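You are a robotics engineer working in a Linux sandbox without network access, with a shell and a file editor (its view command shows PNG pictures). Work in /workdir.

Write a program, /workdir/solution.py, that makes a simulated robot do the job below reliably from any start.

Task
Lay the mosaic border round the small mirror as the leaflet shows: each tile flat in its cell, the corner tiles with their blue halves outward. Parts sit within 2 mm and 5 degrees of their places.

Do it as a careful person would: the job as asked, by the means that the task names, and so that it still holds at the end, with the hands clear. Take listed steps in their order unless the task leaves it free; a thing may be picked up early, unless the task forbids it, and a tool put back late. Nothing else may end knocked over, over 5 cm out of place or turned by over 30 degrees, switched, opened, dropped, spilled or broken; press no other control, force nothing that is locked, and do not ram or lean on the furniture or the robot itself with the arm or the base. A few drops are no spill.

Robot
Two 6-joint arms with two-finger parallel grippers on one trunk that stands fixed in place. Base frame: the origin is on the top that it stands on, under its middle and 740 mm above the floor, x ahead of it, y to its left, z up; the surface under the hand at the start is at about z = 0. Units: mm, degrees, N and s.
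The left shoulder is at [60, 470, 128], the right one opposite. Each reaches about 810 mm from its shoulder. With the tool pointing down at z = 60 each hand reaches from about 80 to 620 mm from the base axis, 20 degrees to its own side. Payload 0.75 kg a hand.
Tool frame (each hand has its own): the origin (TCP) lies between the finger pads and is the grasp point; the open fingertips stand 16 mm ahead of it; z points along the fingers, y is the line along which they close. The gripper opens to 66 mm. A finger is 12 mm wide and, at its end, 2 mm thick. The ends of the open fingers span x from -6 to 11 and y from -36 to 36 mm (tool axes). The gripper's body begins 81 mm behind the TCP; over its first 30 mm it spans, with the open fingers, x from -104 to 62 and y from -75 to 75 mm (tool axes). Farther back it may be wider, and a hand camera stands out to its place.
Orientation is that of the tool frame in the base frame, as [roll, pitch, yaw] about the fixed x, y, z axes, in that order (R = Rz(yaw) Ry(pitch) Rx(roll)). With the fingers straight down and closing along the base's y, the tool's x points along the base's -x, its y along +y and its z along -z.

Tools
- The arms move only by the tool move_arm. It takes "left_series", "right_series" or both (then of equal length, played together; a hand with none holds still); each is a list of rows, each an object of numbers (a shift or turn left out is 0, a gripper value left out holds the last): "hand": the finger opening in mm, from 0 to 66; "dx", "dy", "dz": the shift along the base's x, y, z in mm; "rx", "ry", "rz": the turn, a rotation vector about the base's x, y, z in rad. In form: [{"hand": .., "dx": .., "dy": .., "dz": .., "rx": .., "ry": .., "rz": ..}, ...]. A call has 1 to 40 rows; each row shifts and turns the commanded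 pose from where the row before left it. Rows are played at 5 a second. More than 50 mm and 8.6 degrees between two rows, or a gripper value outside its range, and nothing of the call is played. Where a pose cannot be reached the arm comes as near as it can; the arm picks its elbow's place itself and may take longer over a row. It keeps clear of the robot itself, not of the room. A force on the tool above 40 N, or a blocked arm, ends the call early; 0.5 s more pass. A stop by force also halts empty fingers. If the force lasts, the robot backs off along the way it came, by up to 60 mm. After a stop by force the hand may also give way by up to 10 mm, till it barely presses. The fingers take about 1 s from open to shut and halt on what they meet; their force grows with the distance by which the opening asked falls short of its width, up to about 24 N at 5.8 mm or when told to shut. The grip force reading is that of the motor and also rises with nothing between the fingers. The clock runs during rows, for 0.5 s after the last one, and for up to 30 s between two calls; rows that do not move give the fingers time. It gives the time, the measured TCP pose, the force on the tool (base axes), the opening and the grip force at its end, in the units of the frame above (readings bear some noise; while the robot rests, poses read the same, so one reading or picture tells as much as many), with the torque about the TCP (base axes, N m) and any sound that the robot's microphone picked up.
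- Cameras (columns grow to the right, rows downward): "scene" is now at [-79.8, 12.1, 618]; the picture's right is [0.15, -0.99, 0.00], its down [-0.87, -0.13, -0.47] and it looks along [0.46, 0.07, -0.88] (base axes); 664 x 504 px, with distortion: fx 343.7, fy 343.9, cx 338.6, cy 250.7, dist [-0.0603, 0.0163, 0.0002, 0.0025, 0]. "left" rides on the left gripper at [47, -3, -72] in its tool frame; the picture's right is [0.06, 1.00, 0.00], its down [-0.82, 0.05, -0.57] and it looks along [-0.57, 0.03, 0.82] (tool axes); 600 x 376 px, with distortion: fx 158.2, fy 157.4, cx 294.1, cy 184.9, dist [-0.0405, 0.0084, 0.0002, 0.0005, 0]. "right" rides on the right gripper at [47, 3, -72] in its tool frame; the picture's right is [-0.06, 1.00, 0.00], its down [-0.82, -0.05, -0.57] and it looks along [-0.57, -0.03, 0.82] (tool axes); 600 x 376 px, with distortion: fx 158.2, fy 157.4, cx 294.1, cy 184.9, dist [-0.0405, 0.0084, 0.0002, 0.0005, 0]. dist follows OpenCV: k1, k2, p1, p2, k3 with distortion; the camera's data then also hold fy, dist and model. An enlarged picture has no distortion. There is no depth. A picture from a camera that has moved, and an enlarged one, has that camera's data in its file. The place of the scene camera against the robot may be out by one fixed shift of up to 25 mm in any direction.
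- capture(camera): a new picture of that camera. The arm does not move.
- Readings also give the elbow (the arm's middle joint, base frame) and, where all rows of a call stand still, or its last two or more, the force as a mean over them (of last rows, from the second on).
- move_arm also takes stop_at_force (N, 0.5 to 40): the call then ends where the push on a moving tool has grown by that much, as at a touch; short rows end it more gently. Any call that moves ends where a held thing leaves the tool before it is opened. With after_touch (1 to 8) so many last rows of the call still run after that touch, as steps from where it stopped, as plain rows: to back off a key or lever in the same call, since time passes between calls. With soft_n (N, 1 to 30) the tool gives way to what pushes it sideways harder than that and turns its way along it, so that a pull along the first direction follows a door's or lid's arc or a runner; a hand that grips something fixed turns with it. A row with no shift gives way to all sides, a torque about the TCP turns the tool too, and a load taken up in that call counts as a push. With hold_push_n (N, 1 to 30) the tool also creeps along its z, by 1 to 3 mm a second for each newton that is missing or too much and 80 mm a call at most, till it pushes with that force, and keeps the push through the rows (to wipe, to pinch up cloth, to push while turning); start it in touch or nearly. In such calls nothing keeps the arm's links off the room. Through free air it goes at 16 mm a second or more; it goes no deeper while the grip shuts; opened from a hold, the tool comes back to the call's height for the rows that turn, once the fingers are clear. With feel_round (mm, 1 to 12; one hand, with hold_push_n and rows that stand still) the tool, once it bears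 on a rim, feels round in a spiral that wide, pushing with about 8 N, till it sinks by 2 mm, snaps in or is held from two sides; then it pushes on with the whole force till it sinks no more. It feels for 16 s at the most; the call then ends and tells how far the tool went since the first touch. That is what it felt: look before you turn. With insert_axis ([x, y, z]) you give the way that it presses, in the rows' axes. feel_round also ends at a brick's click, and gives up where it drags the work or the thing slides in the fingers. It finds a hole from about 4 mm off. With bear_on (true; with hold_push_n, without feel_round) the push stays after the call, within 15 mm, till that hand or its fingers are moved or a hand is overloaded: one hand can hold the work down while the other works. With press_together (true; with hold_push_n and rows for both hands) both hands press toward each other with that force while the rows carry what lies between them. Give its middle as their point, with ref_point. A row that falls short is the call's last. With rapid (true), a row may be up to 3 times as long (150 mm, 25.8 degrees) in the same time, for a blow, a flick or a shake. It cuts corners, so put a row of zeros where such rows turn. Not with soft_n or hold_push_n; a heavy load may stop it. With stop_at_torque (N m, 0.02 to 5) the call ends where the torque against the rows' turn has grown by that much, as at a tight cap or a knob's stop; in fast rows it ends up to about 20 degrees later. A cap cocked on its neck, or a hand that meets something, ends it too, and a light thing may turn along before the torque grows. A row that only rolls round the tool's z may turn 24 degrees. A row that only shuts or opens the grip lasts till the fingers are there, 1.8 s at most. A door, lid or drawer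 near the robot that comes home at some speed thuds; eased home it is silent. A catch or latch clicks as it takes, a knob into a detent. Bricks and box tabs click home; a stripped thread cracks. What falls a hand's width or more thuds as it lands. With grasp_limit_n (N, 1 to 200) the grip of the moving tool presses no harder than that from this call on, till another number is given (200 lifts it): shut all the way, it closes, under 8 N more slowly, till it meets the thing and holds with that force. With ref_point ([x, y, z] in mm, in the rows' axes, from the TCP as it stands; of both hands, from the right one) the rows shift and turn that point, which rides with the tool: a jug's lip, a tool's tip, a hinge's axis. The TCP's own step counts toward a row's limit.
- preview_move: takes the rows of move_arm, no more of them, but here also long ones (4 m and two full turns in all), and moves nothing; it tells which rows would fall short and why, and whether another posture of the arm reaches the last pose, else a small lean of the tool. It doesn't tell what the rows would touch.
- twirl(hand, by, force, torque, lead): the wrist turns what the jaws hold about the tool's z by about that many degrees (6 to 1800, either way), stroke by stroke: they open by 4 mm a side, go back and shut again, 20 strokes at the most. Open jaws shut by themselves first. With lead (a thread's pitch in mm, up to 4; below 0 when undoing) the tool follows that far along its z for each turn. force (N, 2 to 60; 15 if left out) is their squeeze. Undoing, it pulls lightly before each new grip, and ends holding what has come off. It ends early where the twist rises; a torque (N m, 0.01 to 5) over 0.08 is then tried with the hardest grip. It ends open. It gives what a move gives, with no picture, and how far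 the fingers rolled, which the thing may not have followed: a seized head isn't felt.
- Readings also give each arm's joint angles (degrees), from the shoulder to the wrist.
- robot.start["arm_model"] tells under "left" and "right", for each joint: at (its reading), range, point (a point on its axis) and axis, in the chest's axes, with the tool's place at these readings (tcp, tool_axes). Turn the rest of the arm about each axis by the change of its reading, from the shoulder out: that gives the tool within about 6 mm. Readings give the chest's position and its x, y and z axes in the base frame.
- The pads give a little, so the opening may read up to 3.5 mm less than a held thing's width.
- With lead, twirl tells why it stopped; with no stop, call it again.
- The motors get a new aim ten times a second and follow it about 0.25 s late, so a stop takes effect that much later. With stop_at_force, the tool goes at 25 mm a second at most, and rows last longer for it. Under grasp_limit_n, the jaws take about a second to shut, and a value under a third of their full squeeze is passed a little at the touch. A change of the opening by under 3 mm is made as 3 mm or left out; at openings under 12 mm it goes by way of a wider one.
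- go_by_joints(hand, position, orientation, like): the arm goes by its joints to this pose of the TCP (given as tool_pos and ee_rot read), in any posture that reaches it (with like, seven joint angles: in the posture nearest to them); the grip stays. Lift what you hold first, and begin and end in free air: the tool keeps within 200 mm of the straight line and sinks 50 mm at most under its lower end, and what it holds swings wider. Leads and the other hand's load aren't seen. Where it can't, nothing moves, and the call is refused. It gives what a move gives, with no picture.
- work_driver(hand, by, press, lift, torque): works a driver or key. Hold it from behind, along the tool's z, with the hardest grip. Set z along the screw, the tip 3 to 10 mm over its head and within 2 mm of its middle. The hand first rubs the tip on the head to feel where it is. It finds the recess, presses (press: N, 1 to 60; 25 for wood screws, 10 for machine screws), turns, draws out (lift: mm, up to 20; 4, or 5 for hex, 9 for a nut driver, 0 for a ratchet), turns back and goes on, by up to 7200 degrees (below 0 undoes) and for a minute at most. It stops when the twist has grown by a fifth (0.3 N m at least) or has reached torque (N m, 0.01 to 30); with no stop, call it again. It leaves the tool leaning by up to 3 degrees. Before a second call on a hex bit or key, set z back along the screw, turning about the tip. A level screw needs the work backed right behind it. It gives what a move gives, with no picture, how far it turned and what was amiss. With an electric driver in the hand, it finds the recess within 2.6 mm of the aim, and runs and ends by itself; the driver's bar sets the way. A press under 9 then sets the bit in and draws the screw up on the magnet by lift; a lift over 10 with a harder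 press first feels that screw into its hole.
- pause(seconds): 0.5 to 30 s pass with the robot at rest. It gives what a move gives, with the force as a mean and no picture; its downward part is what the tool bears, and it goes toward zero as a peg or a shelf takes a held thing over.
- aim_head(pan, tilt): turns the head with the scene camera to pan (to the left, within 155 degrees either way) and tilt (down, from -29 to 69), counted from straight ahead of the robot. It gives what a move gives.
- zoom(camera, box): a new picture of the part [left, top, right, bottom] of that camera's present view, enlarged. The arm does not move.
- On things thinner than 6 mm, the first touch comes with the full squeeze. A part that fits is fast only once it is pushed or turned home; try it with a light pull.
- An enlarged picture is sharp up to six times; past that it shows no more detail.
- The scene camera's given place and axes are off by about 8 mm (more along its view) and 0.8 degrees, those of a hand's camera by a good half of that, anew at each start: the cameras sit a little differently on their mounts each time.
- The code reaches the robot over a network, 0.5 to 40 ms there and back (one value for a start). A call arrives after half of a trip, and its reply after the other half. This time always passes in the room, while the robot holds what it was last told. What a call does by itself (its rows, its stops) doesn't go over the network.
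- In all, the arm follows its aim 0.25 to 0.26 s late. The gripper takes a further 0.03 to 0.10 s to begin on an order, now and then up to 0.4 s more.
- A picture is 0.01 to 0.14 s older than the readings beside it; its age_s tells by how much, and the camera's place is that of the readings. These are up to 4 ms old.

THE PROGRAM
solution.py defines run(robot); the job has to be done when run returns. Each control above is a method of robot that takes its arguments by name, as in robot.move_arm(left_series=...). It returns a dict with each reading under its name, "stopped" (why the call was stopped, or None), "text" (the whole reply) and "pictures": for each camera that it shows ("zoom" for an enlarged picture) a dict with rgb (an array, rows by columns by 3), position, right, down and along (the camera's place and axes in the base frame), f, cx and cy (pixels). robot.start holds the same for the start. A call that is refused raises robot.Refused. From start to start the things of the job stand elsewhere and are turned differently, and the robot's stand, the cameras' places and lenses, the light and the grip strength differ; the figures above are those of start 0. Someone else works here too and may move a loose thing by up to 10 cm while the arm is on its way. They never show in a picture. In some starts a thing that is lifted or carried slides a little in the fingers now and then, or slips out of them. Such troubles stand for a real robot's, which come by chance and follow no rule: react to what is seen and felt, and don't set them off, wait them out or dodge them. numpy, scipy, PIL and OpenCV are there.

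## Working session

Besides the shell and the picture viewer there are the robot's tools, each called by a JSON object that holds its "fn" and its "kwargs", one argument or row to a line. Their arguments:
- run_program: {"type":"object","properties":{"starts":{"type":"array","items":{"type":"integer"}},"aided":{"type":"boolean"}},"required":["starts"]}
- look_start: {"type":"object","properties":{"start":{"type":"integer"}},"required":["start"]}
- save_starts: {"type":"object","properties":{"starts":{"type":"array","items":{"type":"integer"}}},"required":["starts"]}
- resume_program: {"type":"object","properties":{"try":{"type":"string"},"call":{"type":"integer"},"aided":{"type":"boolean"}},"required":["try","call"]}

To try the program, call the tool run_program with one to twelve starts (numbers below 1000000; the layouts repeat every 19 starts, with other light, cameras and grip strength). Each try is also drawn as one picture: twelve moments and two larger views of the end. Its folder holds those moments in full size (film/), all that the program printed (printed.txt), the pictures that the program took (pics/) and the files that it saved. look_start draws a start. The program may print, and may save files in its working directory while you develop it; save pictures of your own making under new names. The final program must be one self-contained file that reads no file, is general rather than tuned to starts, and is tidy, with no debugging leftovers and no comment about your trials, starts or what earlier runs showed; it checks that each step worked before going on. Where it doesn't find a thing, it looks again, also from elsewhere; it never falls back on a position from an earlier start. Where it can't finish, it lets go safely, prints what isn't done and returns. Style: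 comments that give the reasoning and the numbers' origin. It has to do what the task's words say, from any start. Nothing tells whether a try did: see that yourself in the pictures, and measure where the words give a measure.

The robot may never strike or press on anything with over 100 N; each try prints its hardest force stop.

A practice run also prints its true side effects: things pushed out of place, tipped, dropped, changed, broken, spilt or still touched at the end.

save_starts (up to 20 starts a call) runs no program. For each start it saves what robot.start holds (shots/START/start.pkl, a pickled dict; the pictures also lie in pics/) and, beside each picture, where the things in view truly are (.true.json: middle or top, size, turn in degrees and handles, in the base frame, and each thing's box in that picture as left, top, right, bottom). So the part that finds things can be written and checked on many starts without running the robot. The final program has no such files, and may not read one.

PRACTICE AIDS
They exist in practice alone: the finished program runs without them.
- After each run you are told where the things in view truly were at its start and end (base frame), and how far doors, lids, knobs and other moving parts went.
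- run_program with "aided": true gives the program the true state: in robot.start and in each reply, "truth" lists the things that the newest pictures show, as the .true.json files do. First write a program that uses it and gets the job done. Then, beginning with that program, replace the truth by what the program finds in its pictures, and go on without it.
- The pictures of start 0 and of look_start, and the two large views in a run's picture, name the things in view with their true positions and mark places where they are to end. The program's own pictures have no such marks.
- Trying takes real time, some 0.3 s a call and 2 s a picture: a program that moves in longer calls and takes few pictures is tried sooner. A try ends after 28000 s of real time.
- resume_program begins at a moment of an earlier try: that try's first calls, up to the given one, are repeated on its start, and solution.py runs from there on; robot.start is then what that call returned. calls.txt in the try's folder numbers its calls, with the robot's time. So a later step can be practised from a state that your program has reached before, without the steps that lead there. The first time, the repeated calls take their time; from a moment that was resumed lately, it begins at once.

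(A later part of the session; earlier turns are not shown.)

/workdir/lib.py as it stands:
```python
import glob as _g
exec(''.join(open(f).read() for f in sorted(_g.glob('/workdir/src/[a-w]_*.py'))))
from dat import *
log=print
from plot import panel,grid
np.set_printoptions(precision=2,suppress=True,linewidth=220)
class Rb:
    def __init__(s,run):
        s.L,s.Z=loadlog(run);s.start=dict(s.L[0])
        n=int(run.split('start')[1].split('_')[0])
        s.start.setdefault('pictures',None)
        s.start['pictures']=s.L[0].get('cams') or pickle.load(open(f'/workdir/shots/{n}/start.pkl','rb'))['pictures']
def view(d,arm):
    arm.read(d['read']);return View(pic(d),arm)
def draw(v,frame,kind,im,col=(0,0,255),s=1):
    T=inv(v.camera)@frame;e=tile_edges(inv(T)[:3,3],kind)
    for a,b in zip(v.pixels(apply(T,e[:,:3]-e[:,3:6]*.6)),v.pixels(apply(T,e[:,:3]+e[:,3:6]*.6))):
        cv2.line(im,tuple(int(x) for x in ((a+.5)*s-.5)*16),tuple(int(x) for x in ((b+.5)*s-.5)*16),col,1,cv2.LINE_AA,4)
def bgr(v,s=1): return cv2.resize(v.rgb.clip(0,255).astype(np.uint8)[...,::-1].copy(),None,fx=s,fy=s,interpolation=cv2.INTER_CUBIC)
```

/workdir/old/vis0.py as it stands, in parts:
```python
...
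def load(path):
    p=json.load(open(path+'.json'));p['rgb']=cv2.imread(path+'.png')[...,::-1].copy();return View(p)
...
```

```bash
cd /workdir && cat src/c_view.py src/d_tile.py
```

```text
class View:
    """An enlarged hand-camera picture: a plain pinhole, white-balanced, with the arm's state at that time."""

    def __init__(self, picture, arm):
        self.rgb = np.asarray(picture["rgb"], np.float32) * arm.balance
        self.f, self.middle = picture["f"], np.array([picture["cx"], picture["cy"]]) + PIXEL_ORIGIN
        self.size = np.array(self.rgb.shape[1::-1])
        self.arm, self.q, self.opening = arm, arm.q, arm.opening
        self.camera = arm.tool(arm.q) @ arm.mount

    def pixels(self, points):
        """Pixels of points that are given in the camera's frame."""
        return self.f * points[..., :2] / np.maximum(points[..., 2:], 1e-3) + self.middle

    def sample(self, pixels):
        where = pixels.reshape(-1, pixels.shape[-2], 2).astype(np.float32)
        values = cv2.remap(self.rgb, where, None, cv2.INTER_LINEAR, borderMode=cv2.BORDER_REPLICATE)
        return values.reshape(pixels.shape[:-1] + (3,))

    def shows(self, points, fingers=True):
        """Which points (camera frame) lie in the picture, and not in the two quadrants that the fingers fill."""
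        pixels = self.pixels(points)
        good = ((pixels > 3) & (pixels < self.size - 4)).all(-1) & (points[..., 2] > 20)
        if fingers:
            eye, ray = self.arm.mount[:3, 3], points @ self.arm.mount[:3, :3].T
            level = eye + ray * (TIP[2] - eye[2]) / np.maximum(ray[..., 2:], 1e-3)
            good &= (level[..., 0] > TIP[0] + 1) | (abs(level[..., 1]) < self.opening / 2 - 1)
        return good

    def from_above(self, low, high, z, step):
        """The picture laid onto the level plane at z: colours, where they are valid, and their x, y, z."""
        x, y = np.meshgrid(np.arange(low[0], high[0], step), np.arange(low[1], high[1], step))
        places = np.dstack([x, y, np.full_like(x, z)])
        points = apply(inv(self.camera), places)
        return self.sample(self.pixels(points)), self.shows(points), places

    def across(self, frame, points, along, outward, offsets, spread):
        """Colour profiles across model edges (offsets in mm), each a mean over a short piece of the edge."""
        sideways = np.array([-spread, 0, spread])[:, None, None] * along[:, None, None]
        places = points[:, None, None] + sideways + offsets[:, None] * outward[:, None, None]
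        return self.sample(self.pixels(apply(frame, places))).mean(1)


PIXEL_ORIGIN = 0.0
TIP = np.array([8.0, 0.0, 16.0])


def peak(response, offsets):
    """Place and height of each row's highest value, between samples by a parabola."""
    rows, best = np.arange(len(response)), response.argmax(1)
    inner = np.clip(best, 1, response.shape[1] - 2)
    a, b, c = (response[rows, inner + k] for k in (-1, 0, 1))
    part = np.clip(0.5 * (a - c) / np.minimum(a - 2 * b + c, -1e-9), -1, 1)
    return offsets[inner] + part * (offsets[1] - offsets[0]), np.where(best == inner, b, 0)


def first_peak(response, least):
    """Each row's response up to its first peak that is higher than least, and zero from there on."""
    passed = np.maximum.accumulate((response[:, :-1] > least) & (np.diff(response) < 0), axis=1)
    return response * ~np.pad(passed[:, :-1], ((0, 0), (2, 0)))


def hidden(eye, points, boxes, spare=2.5):
    """Which points are hidden from the eye by one of the tiles whose poses are given, but for the last few mm."""
    blocked = np.zeros(len(points), bool)
    for box in boxes:
        start = apply(inv(box), eye)
        ray = apply(inv(box), points) - start
        ray[abs(ray) < 1e-6] = 1e-6
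        a, b = (TILE + 0.5 - start) / ray, (-TILE - 0.5 - start) / ray
        enter, leave = np.minimum(a, b).max(1), np.maximum(a, b).min(1)
        blocked |= (enter < leave) & (enter < 1 - spare / np.linalg.norm(ray, axis=1))
    return blocked


def fit_edges(frame, measure, reaches, expected, doubt):
    """Fit a thing's pose in the camera's frame to edges found ever nearer to the model's.

    measure(frame, reach) gives rows of: model point, edge direction, found point (in the thing's frame), error.
    A found point and the edge's direction span a plane with the camera; the model point should lie in it.
    doubt holds the standard errors (mm, degrees) of the expected pose.
    Returns the pose, its covariance, and the misfits (mm) of the last edges found.
    """
    firmness = 1 / (np.array(doubt) * np.radians([57.3] * 3 + [1] * 3)) ** 2
    for reach in reaches:
        rows = measure(frame, reach)
        points, error = rows[:, :3], rows[:, 9]
        planes = unit(np.cross(apply(frame, rows[:, 6:9]), rows[:, 3:6] @ frame[:3, :3].T))
        for turn in range(1, 7):
            misfit, normal = (apply(frame, points) * planes).sum(1), planes @ frame[:3, :3]
            pull = np.c_[normal, np.cross(points, normal)]
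            weight = 1 / (error * (1 + (misfit / np.maximum(2.5 * error, 0.7 * reach / turn ** 1.5)) ** 2)) ** 2
            spread = np.linalg.inv(pull.T @ (pull * weight[:, None]) + np.diag(firmness))
            frame = frame @ nudge(spread @ (firmness * gap(frame, expected) - pull.T @ (weight * misfit)))
    return frame, spread, (apply(frame, points) * planes).sum(1)


TILE = np.array([14.0, 14.0, 5.5])  # half sizes; a corner tile's blue half lies towards +x +y
CORNERS = TILE * np.array(list(product((-1, 1), repeat=3)))
BEVEL = 0.8


def colour_masks(rgb):
    """Teal, blue, yellow and colourless pixels, by the logarithms of red and blue against green."""
    red, green, blue = np.log(np.moveaxis(rgb, -1, 0) + 4)
    u, w, lit = red - green, blue - green, rgb.max(-1) > 38
    return {"teal": lit & (u < -0.2) & (w < 0.08) & (w > -0.4),
            "blue": lit & (w > 0.2) & (u < 0.15),
            "yellow": lit & (w < -0.42) & (u < -0.4 * w) | (rgb[..., 1] > 170) & (w < -0.17) & (u < -0.28 * w),
            "white": (abs(u - 0.02) < 0.14) & (w > -0.3) & (w <= 0.2)}


def blobs(view, low, high, z, step, known=(), margin=1.5, white=(80, 0.7)):
    """Outlines of the patches of tile colour and tile size, seen on the plane at z.

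    The tiles known (kind, pose), grown by a margin, are left out wherever the picture has their colour.
    white gives the least blue that counts as white: as a level (the mat is 60), and as a share of the green.
    """
    rgb, valid, places = view.from_above(low, high, z, step)
    rgb = cv2.GaussianBlur(rgb, (0, 0), 0.7)
    masks = colour_masks(rgb)
    wide = np.ones((int(48 / step) | 1,) * 2, np.uint8)
    ground = cv2.morphologyEx(cv2.GaussianBlur(rgb[..., 2], (0, 0), 2 / step), cv2.MORPH_OPEN, wide)
    masks["white"] &= rgb[..., 2] > np.maximum(1.35 * ground + 8, np.maximum(white[0], white[1] * rgb[..., 1]))
    eye = view.camera[:3, 3]
    for kind, frame in known:
        rays = apply(frame, CORNERS + margin * np.sign(CORNERS) * (1, 1, 0)) - eye
        shadow = (eye[:2] + rays[:, :2] * (z - eye[2]) / rays[:, 2:] - low) / step
        covered = cv2.fillConvexPoly(np.zeros(valid.shape, np.uint8), cv2.convexHull(shadow.round().astype(np.int32)), 1)
        for colour in {"white", "blue" if kind == "corner" else kind}:
            masks[colour] &= covered == 0
    small = np.ones((max(int(2.4 / step), 2) | 1,) * 2, np.uint8)
    edge = cv2.dilate((~valid).astype(np.uint8), np.ones((3, 3), np.uint8), borderValue=1) > 0
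    found = []
    for kind in ("teal", "yellow", "blue"):
        # White goes with blue, as on a corner tile. On the others, glare may turn a part of the face bright white.
        mask = masks[kind] | masks["white"] & (kind == "blue" or rgb[..., 1] > 185)
        mask = cv2.morphologyEx((mask & valid).astype(np.uint8), cv2.MORPH_CLOSE, np.ones((3, 3), np.uint8))
        count, labels, stats, _ = cv2.connectedComponentsWithStats(cv2.morphologyEx(mask, cv2.MORPH_OPEN, small))
        for label in range(1, count):
            if not 250 < stats[label, 4] * step ** 2 < 1900:
                continue
            part = labels == label
            outline = cv2.convexHull(places[part][:, :2].astype(np.float32))[:, 0]
            if (not edge[part].any() and max(cv2.minAreaRect(outline)[1]) < 54
                    and (kind == "blue" or masks[kind][part].mean() > 0.1)):
                found.append(outline.astype(float))
    return found


def poses_for(view, outline, z, starts, free):
    """Move tile poses till their shadows from the camera on the plane at z match an outline.

    Outlines are compared by their extent in 24 directions. free scales the six ways in which a pose may move.
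    """
    eye, angles = view.camera[:3, 3], np.arange(24) * np.pi / 12
    ways = np.c_[np.cos(angles), np.sin(angles)]
    wanted = ((outline - eye[:2]) @ ways.T).max(0)
    turns, places = np.array([s[:3, :3] for s in starts]), np.array([s[:3, 3] for s in starts])
    for _ in range(12):
        arms = np.einsum("nij,kj->nki", turns, CORNERS - 0.3 * np.sign(CORNERS))
        corners = arms + places[:, None] - eye
        scale = (z - eye[2]) / corners[..., 2]
        extent = scale[..., None] * (corners[..., :2] @ ways.T)
        pick = np.arange(len(starts))[:, None], extent.argmax(1)
        misfit = wanted - extent.max(1)
        pull = np.dstack([scale[pick][..., None] * ways, -extent.max(1) / corners[pick][..., 2]])
        pull = np.dstack([pull, np.cross(arms[pick], pull) / 14]) * free
        step = np.linalg.solve(pull.transpose(0, 2, 1) @ pull + 0.05 * np.eye(6),
                               np.einsum("nkj,nk->nj", pull, misfit)[..., None])[..., 0] * free
        places = places + step[:, :3]
        turns = Rotation.from_rotvec(np.clip(step[:, 3:] / 14, -0.3, 0.3)).as_matrix() @ turns
    errors = np.sqrt((misfit ** 2).mean(1))
    return [(errors[n], upright(pose(places[n], turns[n]))) for n in errors.argsort()]


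def upright(frame):
    """The same tile with its upper face as +z: a half turn about the diagonal keeps the blue half in place."""
    return frame if frame[2, 2] >= 0 else frame @ pose(turn=rot(np.pi * unit(X + Y)))


def quarter(count):
    return flat(0, 0, 0, 90 * count)


def tile_edges(eye, kind):
    """Points on the edges of a tile that an eye (tile frame) sees: place, direction, outward, weight."""
    # Measured on seated tiles: a corner tile has sharp edges and looks 0.1 mm smaller all round.
    (radius, inset), rows = (0.0, 0.1) if kind == "corner" else (BEVEL, 0.0), []
    facing = (abs(eye) - TILE) / np.linalg.norm(eye)
    for axis, j, k in ((0, 1, 2), (1, 0, 2), (2, 0, 1)):
        along, steps = np.eye(3)[axis], np.arange(-10.5, 11, 3) if axis < 2 else np.array([-1.7, 1.7])
        for sign_j, sign_k in product((-1, 1), repeat=2):
            # A face counts as seen if it looks 0.8 mm wide or more.
            seen = [s * eye[a] > 0 and 2 * TILE[b] * facing[a] > 0.8 for a, b, s in ((j, k, sign_j), (k, j, sign_k))]
            if any(seen):
                slant = sign_j * np.eye(3)[j] + sign_k * np.eye(3)[k]
                core = slant * (TILE - radius - inset)
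                outward = unit(np.cross(core - eye, along))
                outward *= np.sign(outward @ slant + 1e-9)
                place = core + radius * (unit(slant) if all(seen) else outward)
                weight = 0.35 if all(seen) and radius else 1.0 if axis < 2 and sign_k * eye[2] > 0 else 0.5
                rows += [np.r_[place + s * along, along, outward, weight] for s in steps]
    if kind == "corner" and facing[2] > 0.2:
        rows += [np.r_[s, -s, TILE[2] * np.sign(eye[2]), unit(X - Y), unit(X + Y), 1.0] for s in np.arange(-10, 11, 4)]
    return np.array(rows)


def steps_found(view, frame, edges, reach, top):
    """Where the colour changes across each edge (mm outward), and how much for its brightness.

    A neighbour's edge is only 3 mm off and may be the stronger one. So a wide search from a tile's upper face
    (top tells which edges bound it) ends at the first clear change.
    """
    pixel = np.linalg.norm(apply(frame, edges[:, :3]), axis=1).mean() / view.f
    step = max(0.4 * pixel, reach / 25)
    offsets = np.arange(-int(reach / step) - 6, int(reach / step) + 7) * step
    colours = view.across(frame, edges[:, :3], edges[:, 3:6], edges[:, 6:9], offsets, 1.0)
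    change = np.linalg.norm(gaussian_filter1d(colours, 2, axis=1, order=1), axis=2)[:, 5:-5] * 5
    change /= np.linalg.norm(colours, axis=2).mean(1, keepdims=True) + 60
    if reach > 1:
        first = first_peak(change, np.maximum(0.12, 0.2 * change.max(1, keepdims=True)))
        change = np.where(np.reshape(top, (-1, 1)), first, change)
    place, height = peak(change * (1 - 0.3 * (offsets[5:-5] / reach) ** 2), offsets[5:-5])
    return place, height, pixel


def fit_tile(view, frame, kind, reaches, doubt, expected=None, others=(), sunk=False):
    """Refine a tile's pose (base frame) on its edges. Also gives how well the picture bears them out, 0 to 1."""
    eye, support = view.camera[:3, 3], []

    def measure(seen, reach):
        world = view.camera @ seen
        edges = tile_edges(inv(seen)[:3, 3], kind)
        edges = edges[edges[:, 2] > (-3 if sunk else -np.inf)]
        edges = edges[view.shows(apply(seen, edges[:, :3]), False) & ~hidden(eye, apply(world, edges[:, :3]), others)]
        if len(edges) < 8:
            support[:] = [0.0, 0.0]
            return np.zeros((0, 10))
        place, height, pixel = steps_found(view, seen, edges, reach, edges[:, 2] > 4)
        good = np.clip(height / 0.1, 0, 1) * np.exp(-0.5 * (place / (0.15 + 0.4 * pixel)) ** 2)
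        support[:] = [np.average(good, weights=edges[:, 9]), ((good - 0.3) * np.maximum(edges[:, 9], 0.5)).sum()]
        error = np.hypot(0.05, 0.25 * pixel) / edges[:, 9] * np.maximum(1, 0.12 / (height + 1e-6))
        return np.c_[edges[:, :6], edges[:, :3] + place[:, None] * edges[:, 6:9], error][height > 0.02]

    back = inv(view.camera)
    seen = fit_edges(back @ frame, measure, reaches, back @ (frame if expected is None else expected), doubt)[0]
    measure(seen, reaches[-1])
    return view.camera @ seen, *support


def read_face(view, frame, expected=None):
    """The kind of a tile by the colours of its upper face, its pose with the blue half set right, and how sure.

    Glare turns any colour white, so a little colour speaks against a white tile, and the kind expected has a lead.
    """
    spots = np.array([(x, y, TILE[2]) for x in np.arange(-10.5, 11, 3) for y in np.arange(-10.5, 11, 3)])
    masks = colour_masks(view.sample(view.pixels(apply(inv(view.camera) @ frame, spots))[None])[0])
    options = [(masks[kind].mean(), kind, frame) for kind in ("teal", "yellow", "blue")]
    options.append((masks["white"].mean() - 1.5 * max(share for share, _, _ in options), "white", frame))
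    for count in range(4):
        side = spots @ quarter(count)[:3, :3] @ (X + Y)
        halves = (masks["blue"][side > 2].mean() + masks["white"][side < -2].mean()) / 2
        options.append((halves - (masks["teal"] | masks["yellow"]).mean(), "corner", frame @ quarter(count)))
    sure, kind, frame = max(options, key=lambda option: option[0] + 0.2 * (option[1] == expected))
    return kind, frame, sure


def nearer(view, frame, rise):
    """A pose moved along the line of sight till it is higher by so much."""
    ray = view.camera[:3, 3] - frame[:3, 3]
    return pose(ray * rise / ray[2]) @ frame


def see_tile(view, outline, z, expected, afloat):
    """The tile behind an outline, lying flat if its edges bear that out and else any way.

    Returns a score, how well its edges are borne out, how sure its kind is, the kind and the pose.
    """
    centre = np.r_[(outline.max(0) + outline.min(0)) / 2, z]
    level = [flat(*centre, yaw) for yaw in (0, 30, 60)]
    leaning = [pose(centre, rot(np.radians(tilt) * flat(0, 0, 0, way)[:3, 0]) @ start[:3, :3])
               for tilt in (25, 65) for way in range(0, 360, 60) for start in level]
    lying = poses_for(view, outline, z, level, np.array([1, 1, 1, 0, 0, 1]))[0][1]
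    guesses = [(lying, 8, 0.7), (nearer(view, lying, -afloat(lying)), 0.5, 0.7)]
    for _, frame in poses_for(view, outline, z, leaning, np.ones(6)):
        if len(guesses) < 8 and all(frame[:3, 2] @ other[:3, 2] < 0.99 for other, _, _ in guesses):
            guesses.append((frame, 8, 15))
    results = []
    for frame, depth, slack in guesses:
        kind, frame, _ = read_face(view, frame, expected)
        frame, borne, score = fit_tile(view, frame, kind, (2.5, 1.5, 0.8), (5, 5, depth, slack, slack, 15))
        kind, frame, sure = read_face(view, frame, expected)
        # The mat's edge, the board and other tiles are 10 mm high or more: a tile that leans on one leans far.
        odd = 0 if slack < 1 else 2 if tilt_of(frame) > 14 else 7
        # A dark side is lost against the mat; the pose that then fits best would be sunk in the mat or afloat.
        odd += 2 * max(abs(afloat(frame) + 1) - 3.5, 0)
        results.append((score + 10 * sure - odd, borne, sure, kind, frame))
    return max(results, key=lambda result: result[0])


def find_tile(view, frame, kind, known=(), afloat=lambda frame: 0):
    """The tile that lies within 22 mm of a pose, as see_tile gives it; None if there is none.

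    A white half in shade is as dark as the mat, and the sheen on mat or table is as pale as a white half.
    So other limits for white are tried till the fit is a good one.
    """
    place, found, tried = frame[:3, 3], [], []
    for white in ((80, 0.7), (100, 0.85), (60, 0.85), (125, 0.85), (80, 0.85), (160, 0.85)):
        for outline in blobs(view, place[:2] - 55, place[:2] + 55, place[2] + 2, 0.4, known, white=white):
            span = np.r_[outline.min(0), outline.max(0)]
            if abs(outline.mean(0) - place[:2]).max() < 30 and all(abs(span - other).max() > 1 for other in tried):
                tried.append(span)
                found.append(see_tile(view, outline, place[2] + 2, kind, afloat))
        found = [fit for fit in found if fit[1] > 0.55 and fit[2] > 0.5 and abs(fit[4][:3, 3] - place).max() < 22]
        if any(fit[1] > 0.85 for fit in found):
            break
    return max(found, key=lambda fit: fit[0], default=None)
```

```bash
cd /workdir && cat src/e_board.py src/f_calib.py src/x_log.py; cat t53.py; cat t44.py
```

```text
PITCH, RIB, BOARD, BOARD_Z = 31.0, 2.0, np.array([99.0, 83.5]), 24.0
PLAY = 0.75   # how far a tile can shift from the middle of its cell: (31 - 1.5 - 28) / 2
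RING = [(i, j) for i in range(6) for j in range(5) if i in (0, 5) or j in (0, 4)]

# The leaflet's border seen from above (top row first), and the order of its steps.
PATTERN = ("ctbytc",
           "w....y",
           "b....b",
           "y....w",
           "ctybtc")
ORDER = ("corner", "teal", "yellow", "blue", "white")
KIND = {cell: next(kind for kind in ORDER if kind[0] == PATTERN[4 - cell[1]][cell[0]]) for cell in RING}
OUTWARD = {(5, 4): 0, (0, 4): 1, (0, 0): 2, (5, 0): 3}  # quarter turns that put a corner tile's blue half outward


def is_wood(rgb):
    """The board's wood has about half as much blue as red; a yellow tile has less, the ribs have more."""
    return (rgb[..., 0] > 1.2 * rgb[..., 2]) & (rgb[..., 2] > 0.3 * rgb[..., 0])


def seat(cell):
    """Where a tile lies in a cell, in the board's frame, whose z = 0 is the top of the ribs."""
    return flat((cell[0] - 2.5) * PITCH, (cell[1] - 2) * PITCH, TILE[2] - RIB)


# Points on the ribs' upper edges round each cell, each with the direction along the rib and out of the cell.
RIBS = np.array([np.r_[seat(cell)[:3, 3] * (1, 1, 0) + (TILE[0] + PLAY) * way + s * np.cross(Z, way), np.cross(Z, way), way]
                 for cell, way, s in product(RING, (X, Y, -X, -Y), (-9, -3, 3, 9))])


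def rim_points(eye):
    """Points on the board's outline as an eye sees it; the board is 12 mm thick, its edges rounded by 1.5 mm."""
    rows, radius = [], 1.5
    for outward, half, length in ((X, *BOARD), (-X, *BOARD), (Y, *BOARD[::-1]), (-Y, *BOARD[::-1])):
        along, over = np.cross(Z, outward), eye @ outward < half
        core = outward * (half - radius) - Z * (RIB + (radius if over else 12 - radius))
        normal = unit(np.cross(core - eye, along))
        normal *= np.sign(normal @ outward)
        rows += [np.r_[core + radius * normal + s * along, along, normal, 1 if over else 0.3]
                 for s in np.arange(8 - length, length - 7, 7)]
    return np.array(rows)


def ribs_found(view, frame, ribs, reach):
    """From a cell's floor outward, the rib's top is the first thing that is paler: more blue for its red, in any shade."""
    step = max(0.15, 0.3 * apply(frame, ribs[:, :3])[:, 2].mean() / view.f)
    offsets = np.arange(-int(reach / step) - 10, int(reach / step) + 11) * step
    colours = view.across(frame, ribs[:, :3], ribs[:, 3:6], ribs[:, 6:9], offsets, 2.0)
    floor = colours[:, :5].mean(1)
    shares = colours / (floor[:, None] + 1)
    rise = gaussian_filter1d(shares[..., 2] - shares[..., 0], 2, axis=1, order=1)[:, 8:-8] * 5
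    place, height = peak(first_peak(rise, 0.06), offsets[8:-8])
    return place, (height > 0.06) & is_wood(floor)


def rim_found(view, frame, rim, reach):
    """At the outline, wood gives way to the dark mat or to the shade on the table."""
    step = 0.15
    offsets = np.arange(-int(reach / step) - 8, int(reach / step) + 9) * step
    colours = view.across(frame, rim[:, :3], rim[:, 3:6], rim[:, 6:9], offsets, 2.0)
    fall = -gaussian_filter1d(colours[..., 0], 2, axis=1, order=1) * 5 / (colours[..., 0].max(1, keepdims=True) + 20)
    place, height = peak(np.where(is_wood(np.roll(colours, 7, axis=1)), fall, 0)[:, 7:-7], offsets[7:-7])
    return place, height > 0.1


def fit_board(view, board, reaches, doubt, laid=None, marks=None, held=(), expected=None):
    """Refine the board's pose (base frame) on its ribs, its outline and the upper edges of laid tiles.

    laid maps cells to their tiles' poses on the board; of these, marks serve as landmarks (all, if it is None).
    Returns the pose, its covariance, and how many edge points agree with it of how many that should be seen.
    """
    laid, back, tally = laid or {}, inv(view.camera), {}

    def measure(seen, reach):
        eye = inv(seen)[:3, 3]
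        boxes = list(laid.values()) + [inv(view.camera @ seen) @ frame for frame in held]
        tops = [np.zeros((0, 10))]
        # A tile's edge is 3 mm from its neighbour's, so it is of use only when the fit is already near.
        for cell in () if reach >= 2 else laid if marks is None else marks:
            frame = laid[cell]
            edges = tile_edges(apply(inv(frame), eye), KIND[cell])[::2]
            edges = edges[edges[:, 9] == 1]
            tops.append(np.c_[apply(frame, edges[:, :3]), edges[:, 3:6] @ frame[:3, :3].T,
                              edges[:, 6:9] @ frame[:3, :3].T, edges[:, 9]])
        rows, tried = [np.zeros((0, 10))], 0
        for feature, edges in (("rib", RIBS), ("rim", rim_points(eye)), ("top", np.vstack(tops))):
            keep = view.shows(apply(seen, edges[:, :3]))
            for shift in (-3, 0.3) if feature == "rib" else (0,):
                keep &= ~hidden(eye, edges[:, :3] + shift * edges[:, 6:9], boxes, 2.5 * (feature == "top"))
            edges = edges[keep]
            if len(edges) == 0:
                continue
            pixel = apply(seen, edges[:, :3])[:, 2] / view.f
            if feature == "rib":
                (place, good), error = ribs_found(view, seen, edges, reach), np.hypot(0.08, 0.2 * pixel)
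            elif feature == "rim":
                (place, good), error = rim_found(view, seen, edges, reach), np.hypot(0.2, 0.3 * pixel) / edges[:, 9]
            else:
                place, height, _ = steps_found(view, seen, edges, reach, True)
                good, error = height > 0.06, np.hypot(0.35, 0.3 * pixel)
            rows.append(np.c_[edges[:, :6], edges[:, :3] + place[:, None] * edges[:, 6:9], error][good])
            # Where the board overhangs the mat, its outline is wood on wood and may well be missed.
            tried += good.sum() + (~good).sum() * (0.3 if feature == "rim" else 1)
        rows = np.vstack(rows)
        tally.update(tried=round(tried), allowed=np.clip(2 * rows[:, 9], 0.5, 0.8))
        return rows

    seen, spread, misfit = fit_edges(back @ board, measure, reaches, back @ (board if expected is None else expected), doubt)
    return view.camera @ seen, spread, int((abs(misfit) < tally["allowed"]).sum()), tally["tried"]


def spot_board(view):
    """Likely poses of the board, best first: a coloured ring round a colourless mirror, mostly on the grey mat."""
    step = 3.0
    rgb, valid, places = view.from_above((0, -360), (630, 360), BOARD_Z, step)
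    coloured = (np.clip((np.ptp(rgb, axis=2) / (rgb.max(2) + 30) - 0.1) / 0.15, 0, 1) - 0.5) * valid
    x, y = np.meshgrid(*[np.arange(-48, 49) * step] * 2)
    found = []
    for yaw in range(-90, 90, 4):
        local = abs(np.dstack([x, y]) @ flat(0, 0, 0, yaw)[:2, :2])
        out = (local - BOARD).max(2)
        ring, mirror, around = (out < 0) & (out > -37), (out <= -37) & (out > -62), (out >= 0) & (out < 14)
        stencil = ring / ring.sum() - 0.7 * mirror / mirror.sum() - 0.5 * around / around.sum()
        score = cv2.filter2D(coloured.astype(np.float32), -1, stencil.astype(np.float32), borderType=cv2.BORDER_CONSTANT)
        best = np.unravel_index(score.argmax(), score.shape)
        found.append((score[best], flat(*places[best], yaw)))
    return [frame for score, frame in sorted(found, key=lambda option: -option[0])[:3]]


def cell_state(view, board, cell, tiles):
    """Whether a cell shows its wooden floor ("empty") or a tile's colour ("filled"); None if it can't be seen."""
    home = board @ seat(cell)
    spots = apply(home, [(x, y, -TILE[2]) for x in range(-10, 11, 4) for y in range(-10, 11, 4)])
    others = [frame for frame in tiles if np.linalg.norm((frame - home)[:3, 3]) > 3]
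    points = apply(inv(view.camera), spots)
    points = points[view.shows(points) & ~hidden(view.camera[:3, 3], spots, others)]
    if len(points) < 9:
        return None
    rgb = view.sample(view.pixels(points)[None])[0]
    wood = (rgb[:, 0] > 1.1 * rgb[:, 1]) & (rgb[:, 1] > 1.1 * rgb[:, 2]) & ~colour_masks(rgb)["yellow"]
    log("   cell", cell, len(points), "wood %.2f" % wood.mean()) if len(tiles) > len(others) - 0 and wood.mean() > 0.1 or len(tiles) == len(others) and wood.mean() < 0.95 else None #dbg
    return "empty" if wood.mean() > 0.75 else "filled" if wood.mean() < 0.4 else None


# How far a hand camera may sit from its given place (mm, rad), and the opening from its reading (mm).
MOUNT_DOUBT = np.array([5, 5, 5, 0.009, 0.009, 0.009, 0.7])


def balance_for(views):
    """Colour gains that make the mat a grey of 60: it fills the darker half of the ground before the robot."""
    rgb = np.concatenate([colours[valid] for colours, valid, _ in
                          (view.from_above((250, -220), (420, 220), 10, 3) for view in views)])
    light = rgb.max(1)
    return (60 / np.median(rgb[(light > np.percentile(light, 10)) & (light < np.percentile(light, 55))], 0)).astype(np.float32)


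def fingertips(view):
    """Rays (x, y at depth 1) to the near inner corners of the two fingertips, seen against something bright.

    Each is a dark wedge that opens from straight down to about 70 degrees outward.
    """
    light = cv2.GaussianBlur(view.rgb.max(2), (0, 0), 0.8)
    x, y = np.meshgrid(*[np.arange(-24, 25)] * 2)
    columns, rows = np.meshgrid(*map(np.arange, view.size))
    rays = []
    for side in (-1, 1):
        angle = np.degrees(np.arctan2(side * x, y)) % 360
        sectors = [(angle > low) & (angle < high) & (np.hypot(x, y) < 24)
                   for low, high in ((10, 58), (95, 170), (170, 260), (260, 335))]
        dark, *bright = [cv2.filter2D(light, -1, (sector / sector.sum()).astype(np.float32)) for sector in sectors]
        given = view.pixels(apply(inv(view.arm.given_mount), TIP + side * Y * view.opening / 2))
        score = np.min(bright, 0) / (dark + 10) * (np.hypot(columns - given[0], rows - given[1]) < 100)
        row, column = np.unravel_index(score.argmax(), score.shape)
        patch = cv2.resize(cv2.getRectSubPix(light, (21, 21), (float(column), float(row))), None, fx=4, fy=4)
        inside = np.argwhere(patch <= max((dark + np.min(bright, 0))[row, column] / 2, patch.min()))[:, ::-1]
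        depth = inside @ (side, 1)
        tip = (inside[depth <= depth.min() + 2].mean(0) - 41.5) / 4 + (column, row)
        rays.append((tip - view.middle) / view.f)
    return np.array(rays)


def tip_misfit(mount, tips, slack):
    """How far (mm) the fingertips seen lie from where they should, for a camera at this place on the tool."""
    rows = []
    for opening, rays in tips:
        points = apply(inv(mount), [TIP + side * Y * (opening + slack) / 2 for side in (-1, 1)])
        rows.append(points[:, :2] - rays * points[:, 2:])
    return np.ravel(rows)


def calibrate(arms, board, sightings, tips):
    """Find each arm's joint errors and camera mount, and the board's pose, from pictures of the board.

    A sighting is (arm, joint readings, board in the camera's frame, its covariance).
    Returns the board's pose and each sighting's misfit in standard errors.
    """
    degree = np.radians(1)
    usual = np.r_[[2, 1.5, 1.5, 3, 3, 3, 0.7, 0.7], MOUNT_DOUBT]
    whiten = []
    for _, _, seen, spread in sightings:
        turn = seen[:3, :3]
        carry = np.block([[turn, np.cross(seen[:3, 3], turn, axis=0)], [0 * turn, turn]])
        whiten.append(np.linalg.inv(np.linalg.cholesky(
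            4 * carry @ spread @ carry.T + np.diag([0.35] * 3 + [0.1 * degree] * 3) ** 2)))
    level = flat(*board[:2, 3], BOARD_Z, yaw_of(board))

    def misfits(x):
        rows, place = [], level @ nudge(x[:6] * np.r_[50, 50, 2, 2 * degree, 2 * degree, 20 * degree])
        for arm, part in zip(arms, x[6:].reshape(len(arms), -1) * usual):
            arm.errors, arm.mount = part[:8], arm.given_mount @ nudge(part[8:14])
            rows.append(tip_misfit(arm.mount, tips.get(arm.name, ()), part[14]) / 0.2)
        for (arm, q, seen, _), scale in zip(sightings, whiten):
            rows.append(scale @ gap(np.eye(4), inv(arm.tool(q) @ arm.mount) @ place @ inv(seen)))
        return place, rows

    x = least_squares(lambda x: np.concatenate([x, *misfits(x)[1]]), np.zeros(6 + 15 * len(arms)), xtol=1e-3).x
    board, rows = misfits(x)
    return board, [np.sqrt(np.mean(row ** 2)) for row in rows[len(arms):]]


import pickle, traceback
np.set_printoptions(precision=2,suppress=True,linewidth=200)
_dbg=open('dbg.txt','w')
def log(*a): print(*a,file=_dbg,flush=True)
class Spy:
    """dev only: records every call"""
    def __init__(s,robot):
        s._r=robot; s.start=robot.start; s.Refused=robot.Refused; s.log=[]; s.truth={}
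        s._rec('start',{},robot.start)
        s.log[0]['cams']={k:{a:b for a,b in p.items() if a!='rgb'} for k,p in robot.start['pictures'].items()}
    def _rec(s,name,kw,r):
        d={a:b for a,b in r.items() if a not in('text','pictures')}
        d['tag']=name; d['kw']=kw; d['n']=len(s.log); s.log.append(d)
        if name=='zoom': d['hand']=kw['camera']; d['box']=kw['box']; d['kind']=''
        if r.get('truth'): s.truth=r['truth']
        if r.get('stopped') or 'out of reach' in r['text'] or 'leant' in r['text'] or 'short' in r['text'] or 'thud' in r['text']: log('ROBOT SAYS',d['n'],r.get('stopped'),'|',r['text'][-200:].replace('\n',' / ') if not r.get('stopped') else '')
    def __getattr__(s,name):
        def f(**kw):
            r=getattr(s._r,name)(**kw); s._rec(name,kw,r); return r
        return f
    def near(s,frame):
        T=[t for t in s.truth if 'tile' in t['name']]
        if not T: return ''
        t=min(T,key=lambda t:np.linalg.norm(np.array(t['centre'][:2])-frame[:2,3])); return 'TRUE %s d %.0f tilt %s z %s'%(t['name'].split()[0],np.linalg.norm(np.array(t['centre'][:2])-frame[:2,3]),t['tilt'],t['foot_top_z'])
    def mark(s,**k): s.log[-1].update(k)
    def save(s): pickle.dump(s.log,open('log.pkl','wb'))
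_run=run
def run(robot):
    robot=Spy(robot)
    try: _run(robot)
    except Exception: log(traceback.format_exc()); raise
    finally: robot.save()
from t32 import *
rb,job=job_at('021_start32',175);arms={a.name:a for a in job.arms}
first=[d['n'] for d in rb.Z if d['kind']=='tile'][0];cal=[d['n'] for d in rb.L if 'cal' in d][0]
job.map_ground([view(d,arms[d['hand']]) for d in rb.Z if cal<d['n']<first and d['kind']=='survey'][:6])
fr=[d['frame'] for d in rb.Z if d['kind']=='tile' and d['n']>=178][1];print(fr[:3,3],tilt_of(fr))
t=Loose('corner',fr,3);job.loose=[t]
for i in range(8):
    a,g,_=job.plan(t);job.failed.append((a,fr@g));s=apply(inv(fr@g),a.shoulder);print('    ',s,'margin %.0f'%(np.hypot(*s[:2])-135+.25*s[2]),'finger room %.1f'%job.finger_room(fr@g,t))
from t9 import *
from scipy.optimize import minimize,differential_evolution
P=pickle.load(open('runs/019_start13/prev.pkl','rb'))
rb,arms=setup('018_start13');arm=arms['left'];arm.errors=np.zeros(8)
P=[p for p in P if p[4]<18 and 'joint' not in p[3]]
ok=np.array([t.startswith('every') for _,_,_,t,_ in P]);Q=np.array([p[1] for p in P]);G=np.array([p[0] for p in P])
S=lambda a,b,m,t:panel([(a[m&ok],b[m&ok]),(a[m&~ok],b[m&~ok])],title=t,lines=False,w=520,h=480)
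sh=np.array([apply(inv(g),arm.shoulder) for g in G])
ps=[]
for lo,hi in ((-300,-130),(-130,-95),(-95,-60),(-60,100)): ps.append(S(sh[:,0],sh[:,1],(sh[:,2]>lo)&(sh[:,2]<=hi),'shoulder in tool xy, z %d..%d'%(lo,hi)))
ps.append(S(sh[:,2],np.hypot(sh[:,0],sh[:,1]),ok|True,'z vs radius'))
grid(ps,3)
for a,b in ((135,.25),(130,.3),(140,.2)):
    m=np.hypot(sh[:,0],sh[:,1])-a+b*sh[:,2]
    print(a,b,[(lo,'%d/%d'%(ok[(m>lo)&(m<=lo+8)].sum(),((m>lo)&(m<=lo+8)).sum())) for lo in range(-24,56,8)])
m=np.hypot(sh[:,0],sh[:,1])-135+.25*sh[:,2]
for i in np.where((m>12)&~ok)[0]: print(sh[i],G[i][:3,3],Q[i],'%.0f'%tilt_of(G[i]),P[i][3][40:150])
```

```bash
cd /workdir && python3 - <<'E'
import pickle,collections,re
P=pickle.load(open('runs/019_start13/prev.pkl','rb'))
print(len(P))
c=collections.Counter(re.sub(r'[-\d.]+','#',p[3])[:260] for p in P)
for k,v in c.most_common(12): print(v,k)
E
ls exp; grep -n "preview" -r exp | head; grep -n "ROBOT SAYS\|TROUBLE\|plan" runs/021_start32/dbg.txt | sed -n 1,70p | cut -c1-260
```

```text
630
412 every row is in reach
117 left hand would fall short: row # (row #: the arm would meet the robot's body; short by # mm and # degrees; no clear posture reaches the last pose from here; it does with the tool turned by [#, #, #] degrees about the base axes)
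98 left hand would fall short: row # (row #: the arm would meet the robot's body; short by # mm and # degrees; no clear posture reaches the last pose from here)
1 left hand would fall short: row # (row #: joint # at its end (# is at the shoulder); short by # mm and # degrees; another posture of the arm reaches the last pose)
1 left hand would fall short: row # (row #: the arm would meet the robot's body; short by # mm and # degrees; another posture of the arm reaches the last pose)
1 left hand would fall short: row # (row #: joint # at its end (# is at the shoulder); short by # mm and # degrees; no clear posture reaches the last pose from here; it does with the tool turned by [#, #, #] degrees about the base axes)
e1.py
e2.py
e3.py
e4.py
43:  plan right 0.1 True tool yaw 89 tilt 0
67:  plan right 0.1 True tool yaw 69 tilt 0
91:  plan left 1.3 True tool yaw -109 tilt 10
93:  plan left 5.1 False tool yaw -18 tilt 10
100:  plan left 0.1 True tool yaw -90 tilt 0
124:  plan left 1.8 True tool yaw 178 tilt 10
126:  plan left 8.7 False tool yaw -93 tilt 17
129:ROBOT SAYS 183 None | .3] / right_elbow: [106.0, -461.0, 430.1] / left joints allow a turn about the tool's z of: [40.0, -170.0] / chest position: [0.0, 0.0, 128.1] / chest axes: [[1.0, 0.0, 0.0], [0.0, 1.0, 0.0], [0.0, 0.0, 1.0]]
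130:TROUBLE the hand doesn't get to its place call 188
132:  plan left 10.9 False tool yaw -93 tilt 16
134:TROUBLE the hand doesn't get to its place call 196
136:  plan right 4.1 False tool yaw 177 tilt 10
137:TROUBLE the tile isn't where it was call 200
160:  plan left 1.9 True tool yaw 178 tilt 10
162:  plan left 10.9 False tool yaw 87 tilt 17
164:ROBOT SAYS 247 None | .5] / right_elbow: [105.0, -462.0, 430.1] / left joints allow a turn about the tool's z of: [310.0, -30.0] / chest position: [0.0, 0.0, 128.1] / chest axes: [[1.0, 0.0, 0.0], [0.0, 1.0, 0.0], [0.0, 0.0, 1.0]]
165:TROUBLE the hand doesn't get to its place call 252
188:  plan left 2.0 True tool yaw -178 tilt 10
190:  plan left 12.7 False tool yaw -93 tilt 17
193:ROBOT SAYS 302 None | .7] / right_elbow: [103.1, -462.0, 431.2] / left joints allow a turn about the tool's z of: [40.0, -170.0] / chest position: [0.0, 0.0, 128.1] / chest axes: [[1.0, 0.0, 0.0], [0.0, 1.0, 0.0], [0.0, 0.0, 1.0]]
194:TROUBLE the hand doesn't get to its place call 307
196:  plan right 5.2 False tool yaw -175 tilt 20
197:TROUBLE the tile isn't where it was call 311
218:  plan left 2.0 True tool yaw 179 tilt 10
220:  plan left 12.9 False tool yaw 87 tilt 17
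222:ROBOT SAYS 346 None | .4] / right_elbow: [106.0, -461.0, 430.0] / left joints allow a turn about the tool's z of: [310.0, -30.0] / chest position: [0.0, 0.0, 128.1] / chest axes: [[1.0, 0.0, 0.0], [0.0, 1.0, 0.0], [0.0, 0.0, 1.0]]
223:TROUBLE the hand doesn't get to its place call 351
246:  plan left 2.0 True tool yaw 178 tilt 10
248:  plan left 14.7 False tool yaw -93 tilt 17
251:ROBOT SAYS 401 None | 2.8] / right_elbow: [104.9, -461.0, 429.9] / left joints allow a turn about the tool's z of: [0.0, -160.0] / chest position: [0.0, 0.0, 128.1] / chest axes: [[1.0, 0.0, 0.0], [0.0, 1.0, 0.0], [0.0, 0.0, 1.0]]
252:TROUBLE the hand doesn't get to its place call 406
275:  plan right 7.0 False tool yaw -176 tilt 20
276:TROUBLE the tile isn't where it was call 450
278:  plan left 2.0 True tool yaw 180 tilt 10
280:  plan left 14.9 False tool yaw 87 tilt 17
282:ROBOT SAYS 456 None | .2] / right_elbow: [100.9, -462.1, 431.1] / left joints allow a turn about the tool's z of: [310.0, -30.0] / chest position: [0.0, 0.0, 128.1] / chest axes: [[1.0, 0.0, 0.0], [0.0, 1.0, 0.0], [0.0, 0.0, 1.0]]
283:TROUBLE the hand doesn't get to its place call 461
305:  plan left 1.8 True tool yaw 179 tilt 10
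307:  plan left 16.7 False tool yaw -93 tilt 17
310:ROBOT SAYS 497 None | .6] / right_elbow: [105.0, -461.0, 430.3] / left joints allow a turn about the tool's z of: [40.0, -170.0] / chest position: [0.0, 0.0, 128.1] / chest axes: [[1.0, 0.0, 0.0], [0.0, 1.0, 0.0], [0.0, 0.0, 1.0]]
311:TROUBLE the hand doesn't get to its place call 502
334:  plan left 2.1 True tool yaw -180 tilt 10
336:  plan left 16.9 False tool yaw 87 tilt 17
338:ROBOT SAYS 549 None | .7] / right_elbow: [105.0, -461.9, 431.1] / left joints allow a turn about the tool's z of: [310.0, -30.0] / chest position: [0.0, 0.0, 128.1] / chest axes: [[1.0, 0.0, 0.0], [0.0, 1.0, 0.0], [0.0, 0.0, 1.0]]
339:TROUBLE the hand doesn't get to its place call 554
361:  plan left 2.0 True tool yaw 177 tilt 10
363:  plan left 18.7 False tool yaw -93 tilt 17
366:ROBOT SAYS 604 None | 3.1] / right_elbow: [101.9, -461.9, 430.9] / left joints allow a turn about the tool's z of: [0.0, -160.0] / chest position: [0.0, 0.0, 128.1] / chest axes: [[1.0, 0.0, 0.0], [0.0, 1.0, 0.0], [0.0, 0.0, 1.0]]
367:TROUBLE the hand doesn't get to its place call 609
388:  plan left 1.8 True tool yaw -179 tilt 10
390:  plan left 19.0 False tool yaw 87 tilt 17
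392:ROBOT SAYS 642 None | .5] / right_elbow: [106.0, -460.9, 430.0] / left joints allow a turn about the tool's z of: [310.0, -30.0] / chest position: [0.0, 0.0, 128.1] / chest axes: [[1.0, 0.0, 0.0], [0.0, 1.0, 0.0], [0.0, 0.0, 1.0]]
393:TROUBLE the hand doesn't get to its place call 647
415:  plan left 2.1 True tool yaw -179 tilt 10
417:  plan left 19.6 False tool yaw -6 tilt 35
424:  plan left 0.1 True tool yaw 0 tilt 0
451:  plan left 0.1 True tool yaw -68 tilt 0
481:  plan left 0.2 True tool yaw -99 tilt 0
510:  plan right 1.1 True tool yaw 87 tilt 10
539:  plan right 3.1 True tool yaw 169 tilt 20
566:  plan left 0.2 True tool yaw -18 tilt 0
597:  plan left 0.2 True tool yaw -71 tilt 0
599:  plan left 5.2 False tool yaw -157 tilt 14
606:  plan left 0.3 True tool yaw 180 tilt 0
636:  plan left 0.2 True tool yaw 148 tilt 0
666:  plan left 0.5 True tool yaw -43 tilt 0
695:  plan left 0.2 True tool yaw 6 tilt 0
725:  plan left 0.3 True tool yaw 4 tilt 0
757:  plan right 0.5 True tool yaw -67 tilt 0
801:  plan right 3.3 False tool yaw 94 tilt 0
```

```bash
cd /workdir && ls runs/019_start13 runs/021_start32; head -5 runs/019_start13/calls.txt | cut -c1-400; grep -rn "preview" --include=*.py . | head; python3 - <<'E'
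import pickle,collections,re
P=pickle.load(open('runs/019_start13/prev.pkl','rb'))
print(P[0]); print([p[3] for p in P if not p[3].startswith('every')][:2])
E
```

```text
runs/019_start13:
calls.txt
film
film.png
pics
prev.pkl
printed.txt
solution.py

runs/021_start32:
calls.txt
dbg.txt
film
film.png
log.pkl
pics
printed.txt
solution.py
1 1.0 s go_by_joints
2 4.0 s go_by_joints
3 4.0 s preview_move
4 4.0 s preview_move
5 4.0 s preview_move
./runs/003_start0/solution.py:30:    print(robot.preview_move(left_series=[{"dz":-40}])['text'])
./runs/019_start13/solution.py:434:            try: text=robot.preview_move(left_series=[row])['text']
(array([[ 5.92678906e-01,  7.74584286e-01, -2.20796057e-01,
         2.21299383e+02],
       [ 6.57784090e-01, -6.23685256e-01, -4.22299411e-01,
         4.69433263e+02],
       [-4.64813733e-01,  1.05051820e-01, -8.79154315e-01,
         5.00000000e+00],
       [ 0.00000000e+00,  0.00000000e+00,  0.00000000e+00,
         1.00000000e+00]]), array([ -22.19272776,   -1.13338066,  147.07493397,   21.17168615,
         58.31430258, -167.65189974]), np.float64(-0.7148857312164143), 'every row is in reach', 0)
["left hand would fall short: row 1 (row 1: the arm would meet the robot's body; short by 51.0 mm and 4.0 degrees; no clear posture reaches the last pose from here)", "left hand would fall short: row 1 (row 1: the arm would meet the robot's body; short by 60.0 mm and 9.0 degrees; no clear posture reaches the last pose from here)"]
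```

```bash
cd /workdir && sed -n 412,450p runs/019_start13/solution.py; cat runs/019_start13/printed.txt | head -20 | cut -c1-600; grep -n -i "every row\|fall short" -r runs/003_start0/printed.txt | cut -c1-500; cat t32.py; cat t9.py | head -50
```

```text
def run(robot):
    robot.mark=lambda **k:0
    rng=np.random.default_rng(1);out=[]
    arm=Arm(robot,'left');other=Arm(robot,'right')
    other.anchor(other.solve(flat(400,-400,240)@DOWN))
    for batch in range(24):
        yaw0=[-150,-90,-30,30,90,150][batch%6]
        base=flat(260,340,130,yaw0)@DOWN if batch<18 else flat(220,130,130,yaw0)@DOWN
        q0=arm.solve(base)
        if arm.room(q0)<-3: continue
        arm.anchor(q0);n=0
        while n<30:
            if batch<18:
                r,a=rng.uniform(105,215),np.radians(rng.uniform(-100,5));p=np.r_[60+r*np.cos(a),470+r*np.sin(a),rng.choice([5,30,78])]
            else:
                r,a=rng.uniform(75,170),np.radians(rng.uniform(-30,80));p=np.r_[r*np.cos(a),r*np.sin(a),rng.choice([5,30,78])]
            lean=rng.uniform(0,30)*(rng.random()<.75);way=rng.uniform(0,2*np.pi)
            goal=pose(p,rot(np.radians(lean)*np.r_[np.cos(way),np.sin(way),0]))@flat(0,0,0,yaw0+rng.uniform(-30,30))@DOWN
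            q=arm.solve(goal)
            if q is None or arm.room(q)<-9 or abs(q[5]-q0[5])>120: continue
            n+=1
            row=dict(zip(("dx","dy","dz","rx","ry","rz"),np.r_[goal[:3,3]-base[:3,3],rotvec(goal[:3,:3]@base[:3,:3].T)].tolist()))
            try: text=robot.preview_move(left_series=[row])['text']
            except robot.Refused as e: text='REFUSED '+str(e)
            out.append((goal,q,arm.room(q),text,batch))
    pickle.dump(out,open('prev.pkl','wb'))
74:every row is in reach
from t9 import *
def job_at(run,n=None):
    rb=Rb(run);job=Job(rb);rb.mark=lambda **k:0;rb.near=lambda f:''
    cal=[d for d in rb.L if 'cal' in d][0]['cal']
    for a in job.arms: a.errors,a.mount,a.balance=cal[a.name]
    d=[d for d in rb.Z if 'laid' in d and d.get('board') is not None and (n is None or d['n']<=n)][-1]
    job.board=job.plane=d['board'];job.laid=d['laid'];job.working=job.arms[d['hand']=='right']
    return rb,job
if __name__=='__main__':
    rb,job=job_at('017_start18')
    print(job.board[:3,3],job.open_cells('blue'))
    for cell in ((0,2),(0,3)):
      for a in job.arms:
        for count in range(4):
            t=[job.board@seat(cell)@quarter(count)@hold(0,p) for p in range(-40,41,10)]
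            print(cell,a.name,count,'yaw %.0f'%yaw_of(t[4]@DOWN),np.array([a.room(a.solve(x)) for x in t]).round(1),np.array([job.effort(a,x) for x in t]).round(1))
from lib import *
import sys
def setup(run):
    rb=Rb(run);arms={n:Arm(rb,n) for n in('left','right')}
    cal=[d for d in rb.L if 'cal' in d][0]['cal']
    for n,a in arms.items(): a.errors,a.mount,a.balance=cal[n]
    return rb,arms
def drawb(v,board,im,s=1):
    T=inv(v.camera)@board
    for e,col in((RIBS,(255,0,255)),(rim_points(inv(T)[:3,3]),(0,255,0))):
        for a in v.pixels(apply(T,e[:,:3])):
            if abs(a).max()<2000: cv2.circle(im,tuple(int(x) for x in ((a+.5)*s-.5)*16),20,col,-1,cv2.LINE_AA,4)
if __name__=='__main__':
    ims=[]
    for run in sys.argv[1:]:
        rb,arms=setup(run)
        for d in rb.Z:
            if d['kind']!='laid':continue
            v=view(d,arms[d['hand']]);laid=list(d['laid'].values());home=d['home']
            b,sp,ag,tr=fit_board(v,d['board'],(4,2,1,.8),(3,3,2,.5,.5,1.5),laid,[d['board']@home])
            fr,borne,_=fit_tile(v,b@home,d['tkind'],(2,1,.6),(1,1,1.5,3,3,3),others=[b@f for _,f in laid])
            f=inv(b)@fr
            print(d['n'],d['cell'],d['tkind'],'board',gap(d['board'],b)[:3],ag,tr,'sd',np.sqrt(np.diag(inv(home)[:3,:3]@sp[:3,:3]@home[:3,:3])),'tile',f[:3,3]-home[:3,3],np.degrees(rotvec(f[:3,:3]@home[:3,:3].T)),'%.2f'%borne)
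            im=bgr(v);draw(v,fr,d['tkind'],im);drawb(v,b,im);cv2.putText(im,str(d['n']),(5,20),0,.6,(255,255,255));ims.append(im)
    grid(ims[:12],3)
```

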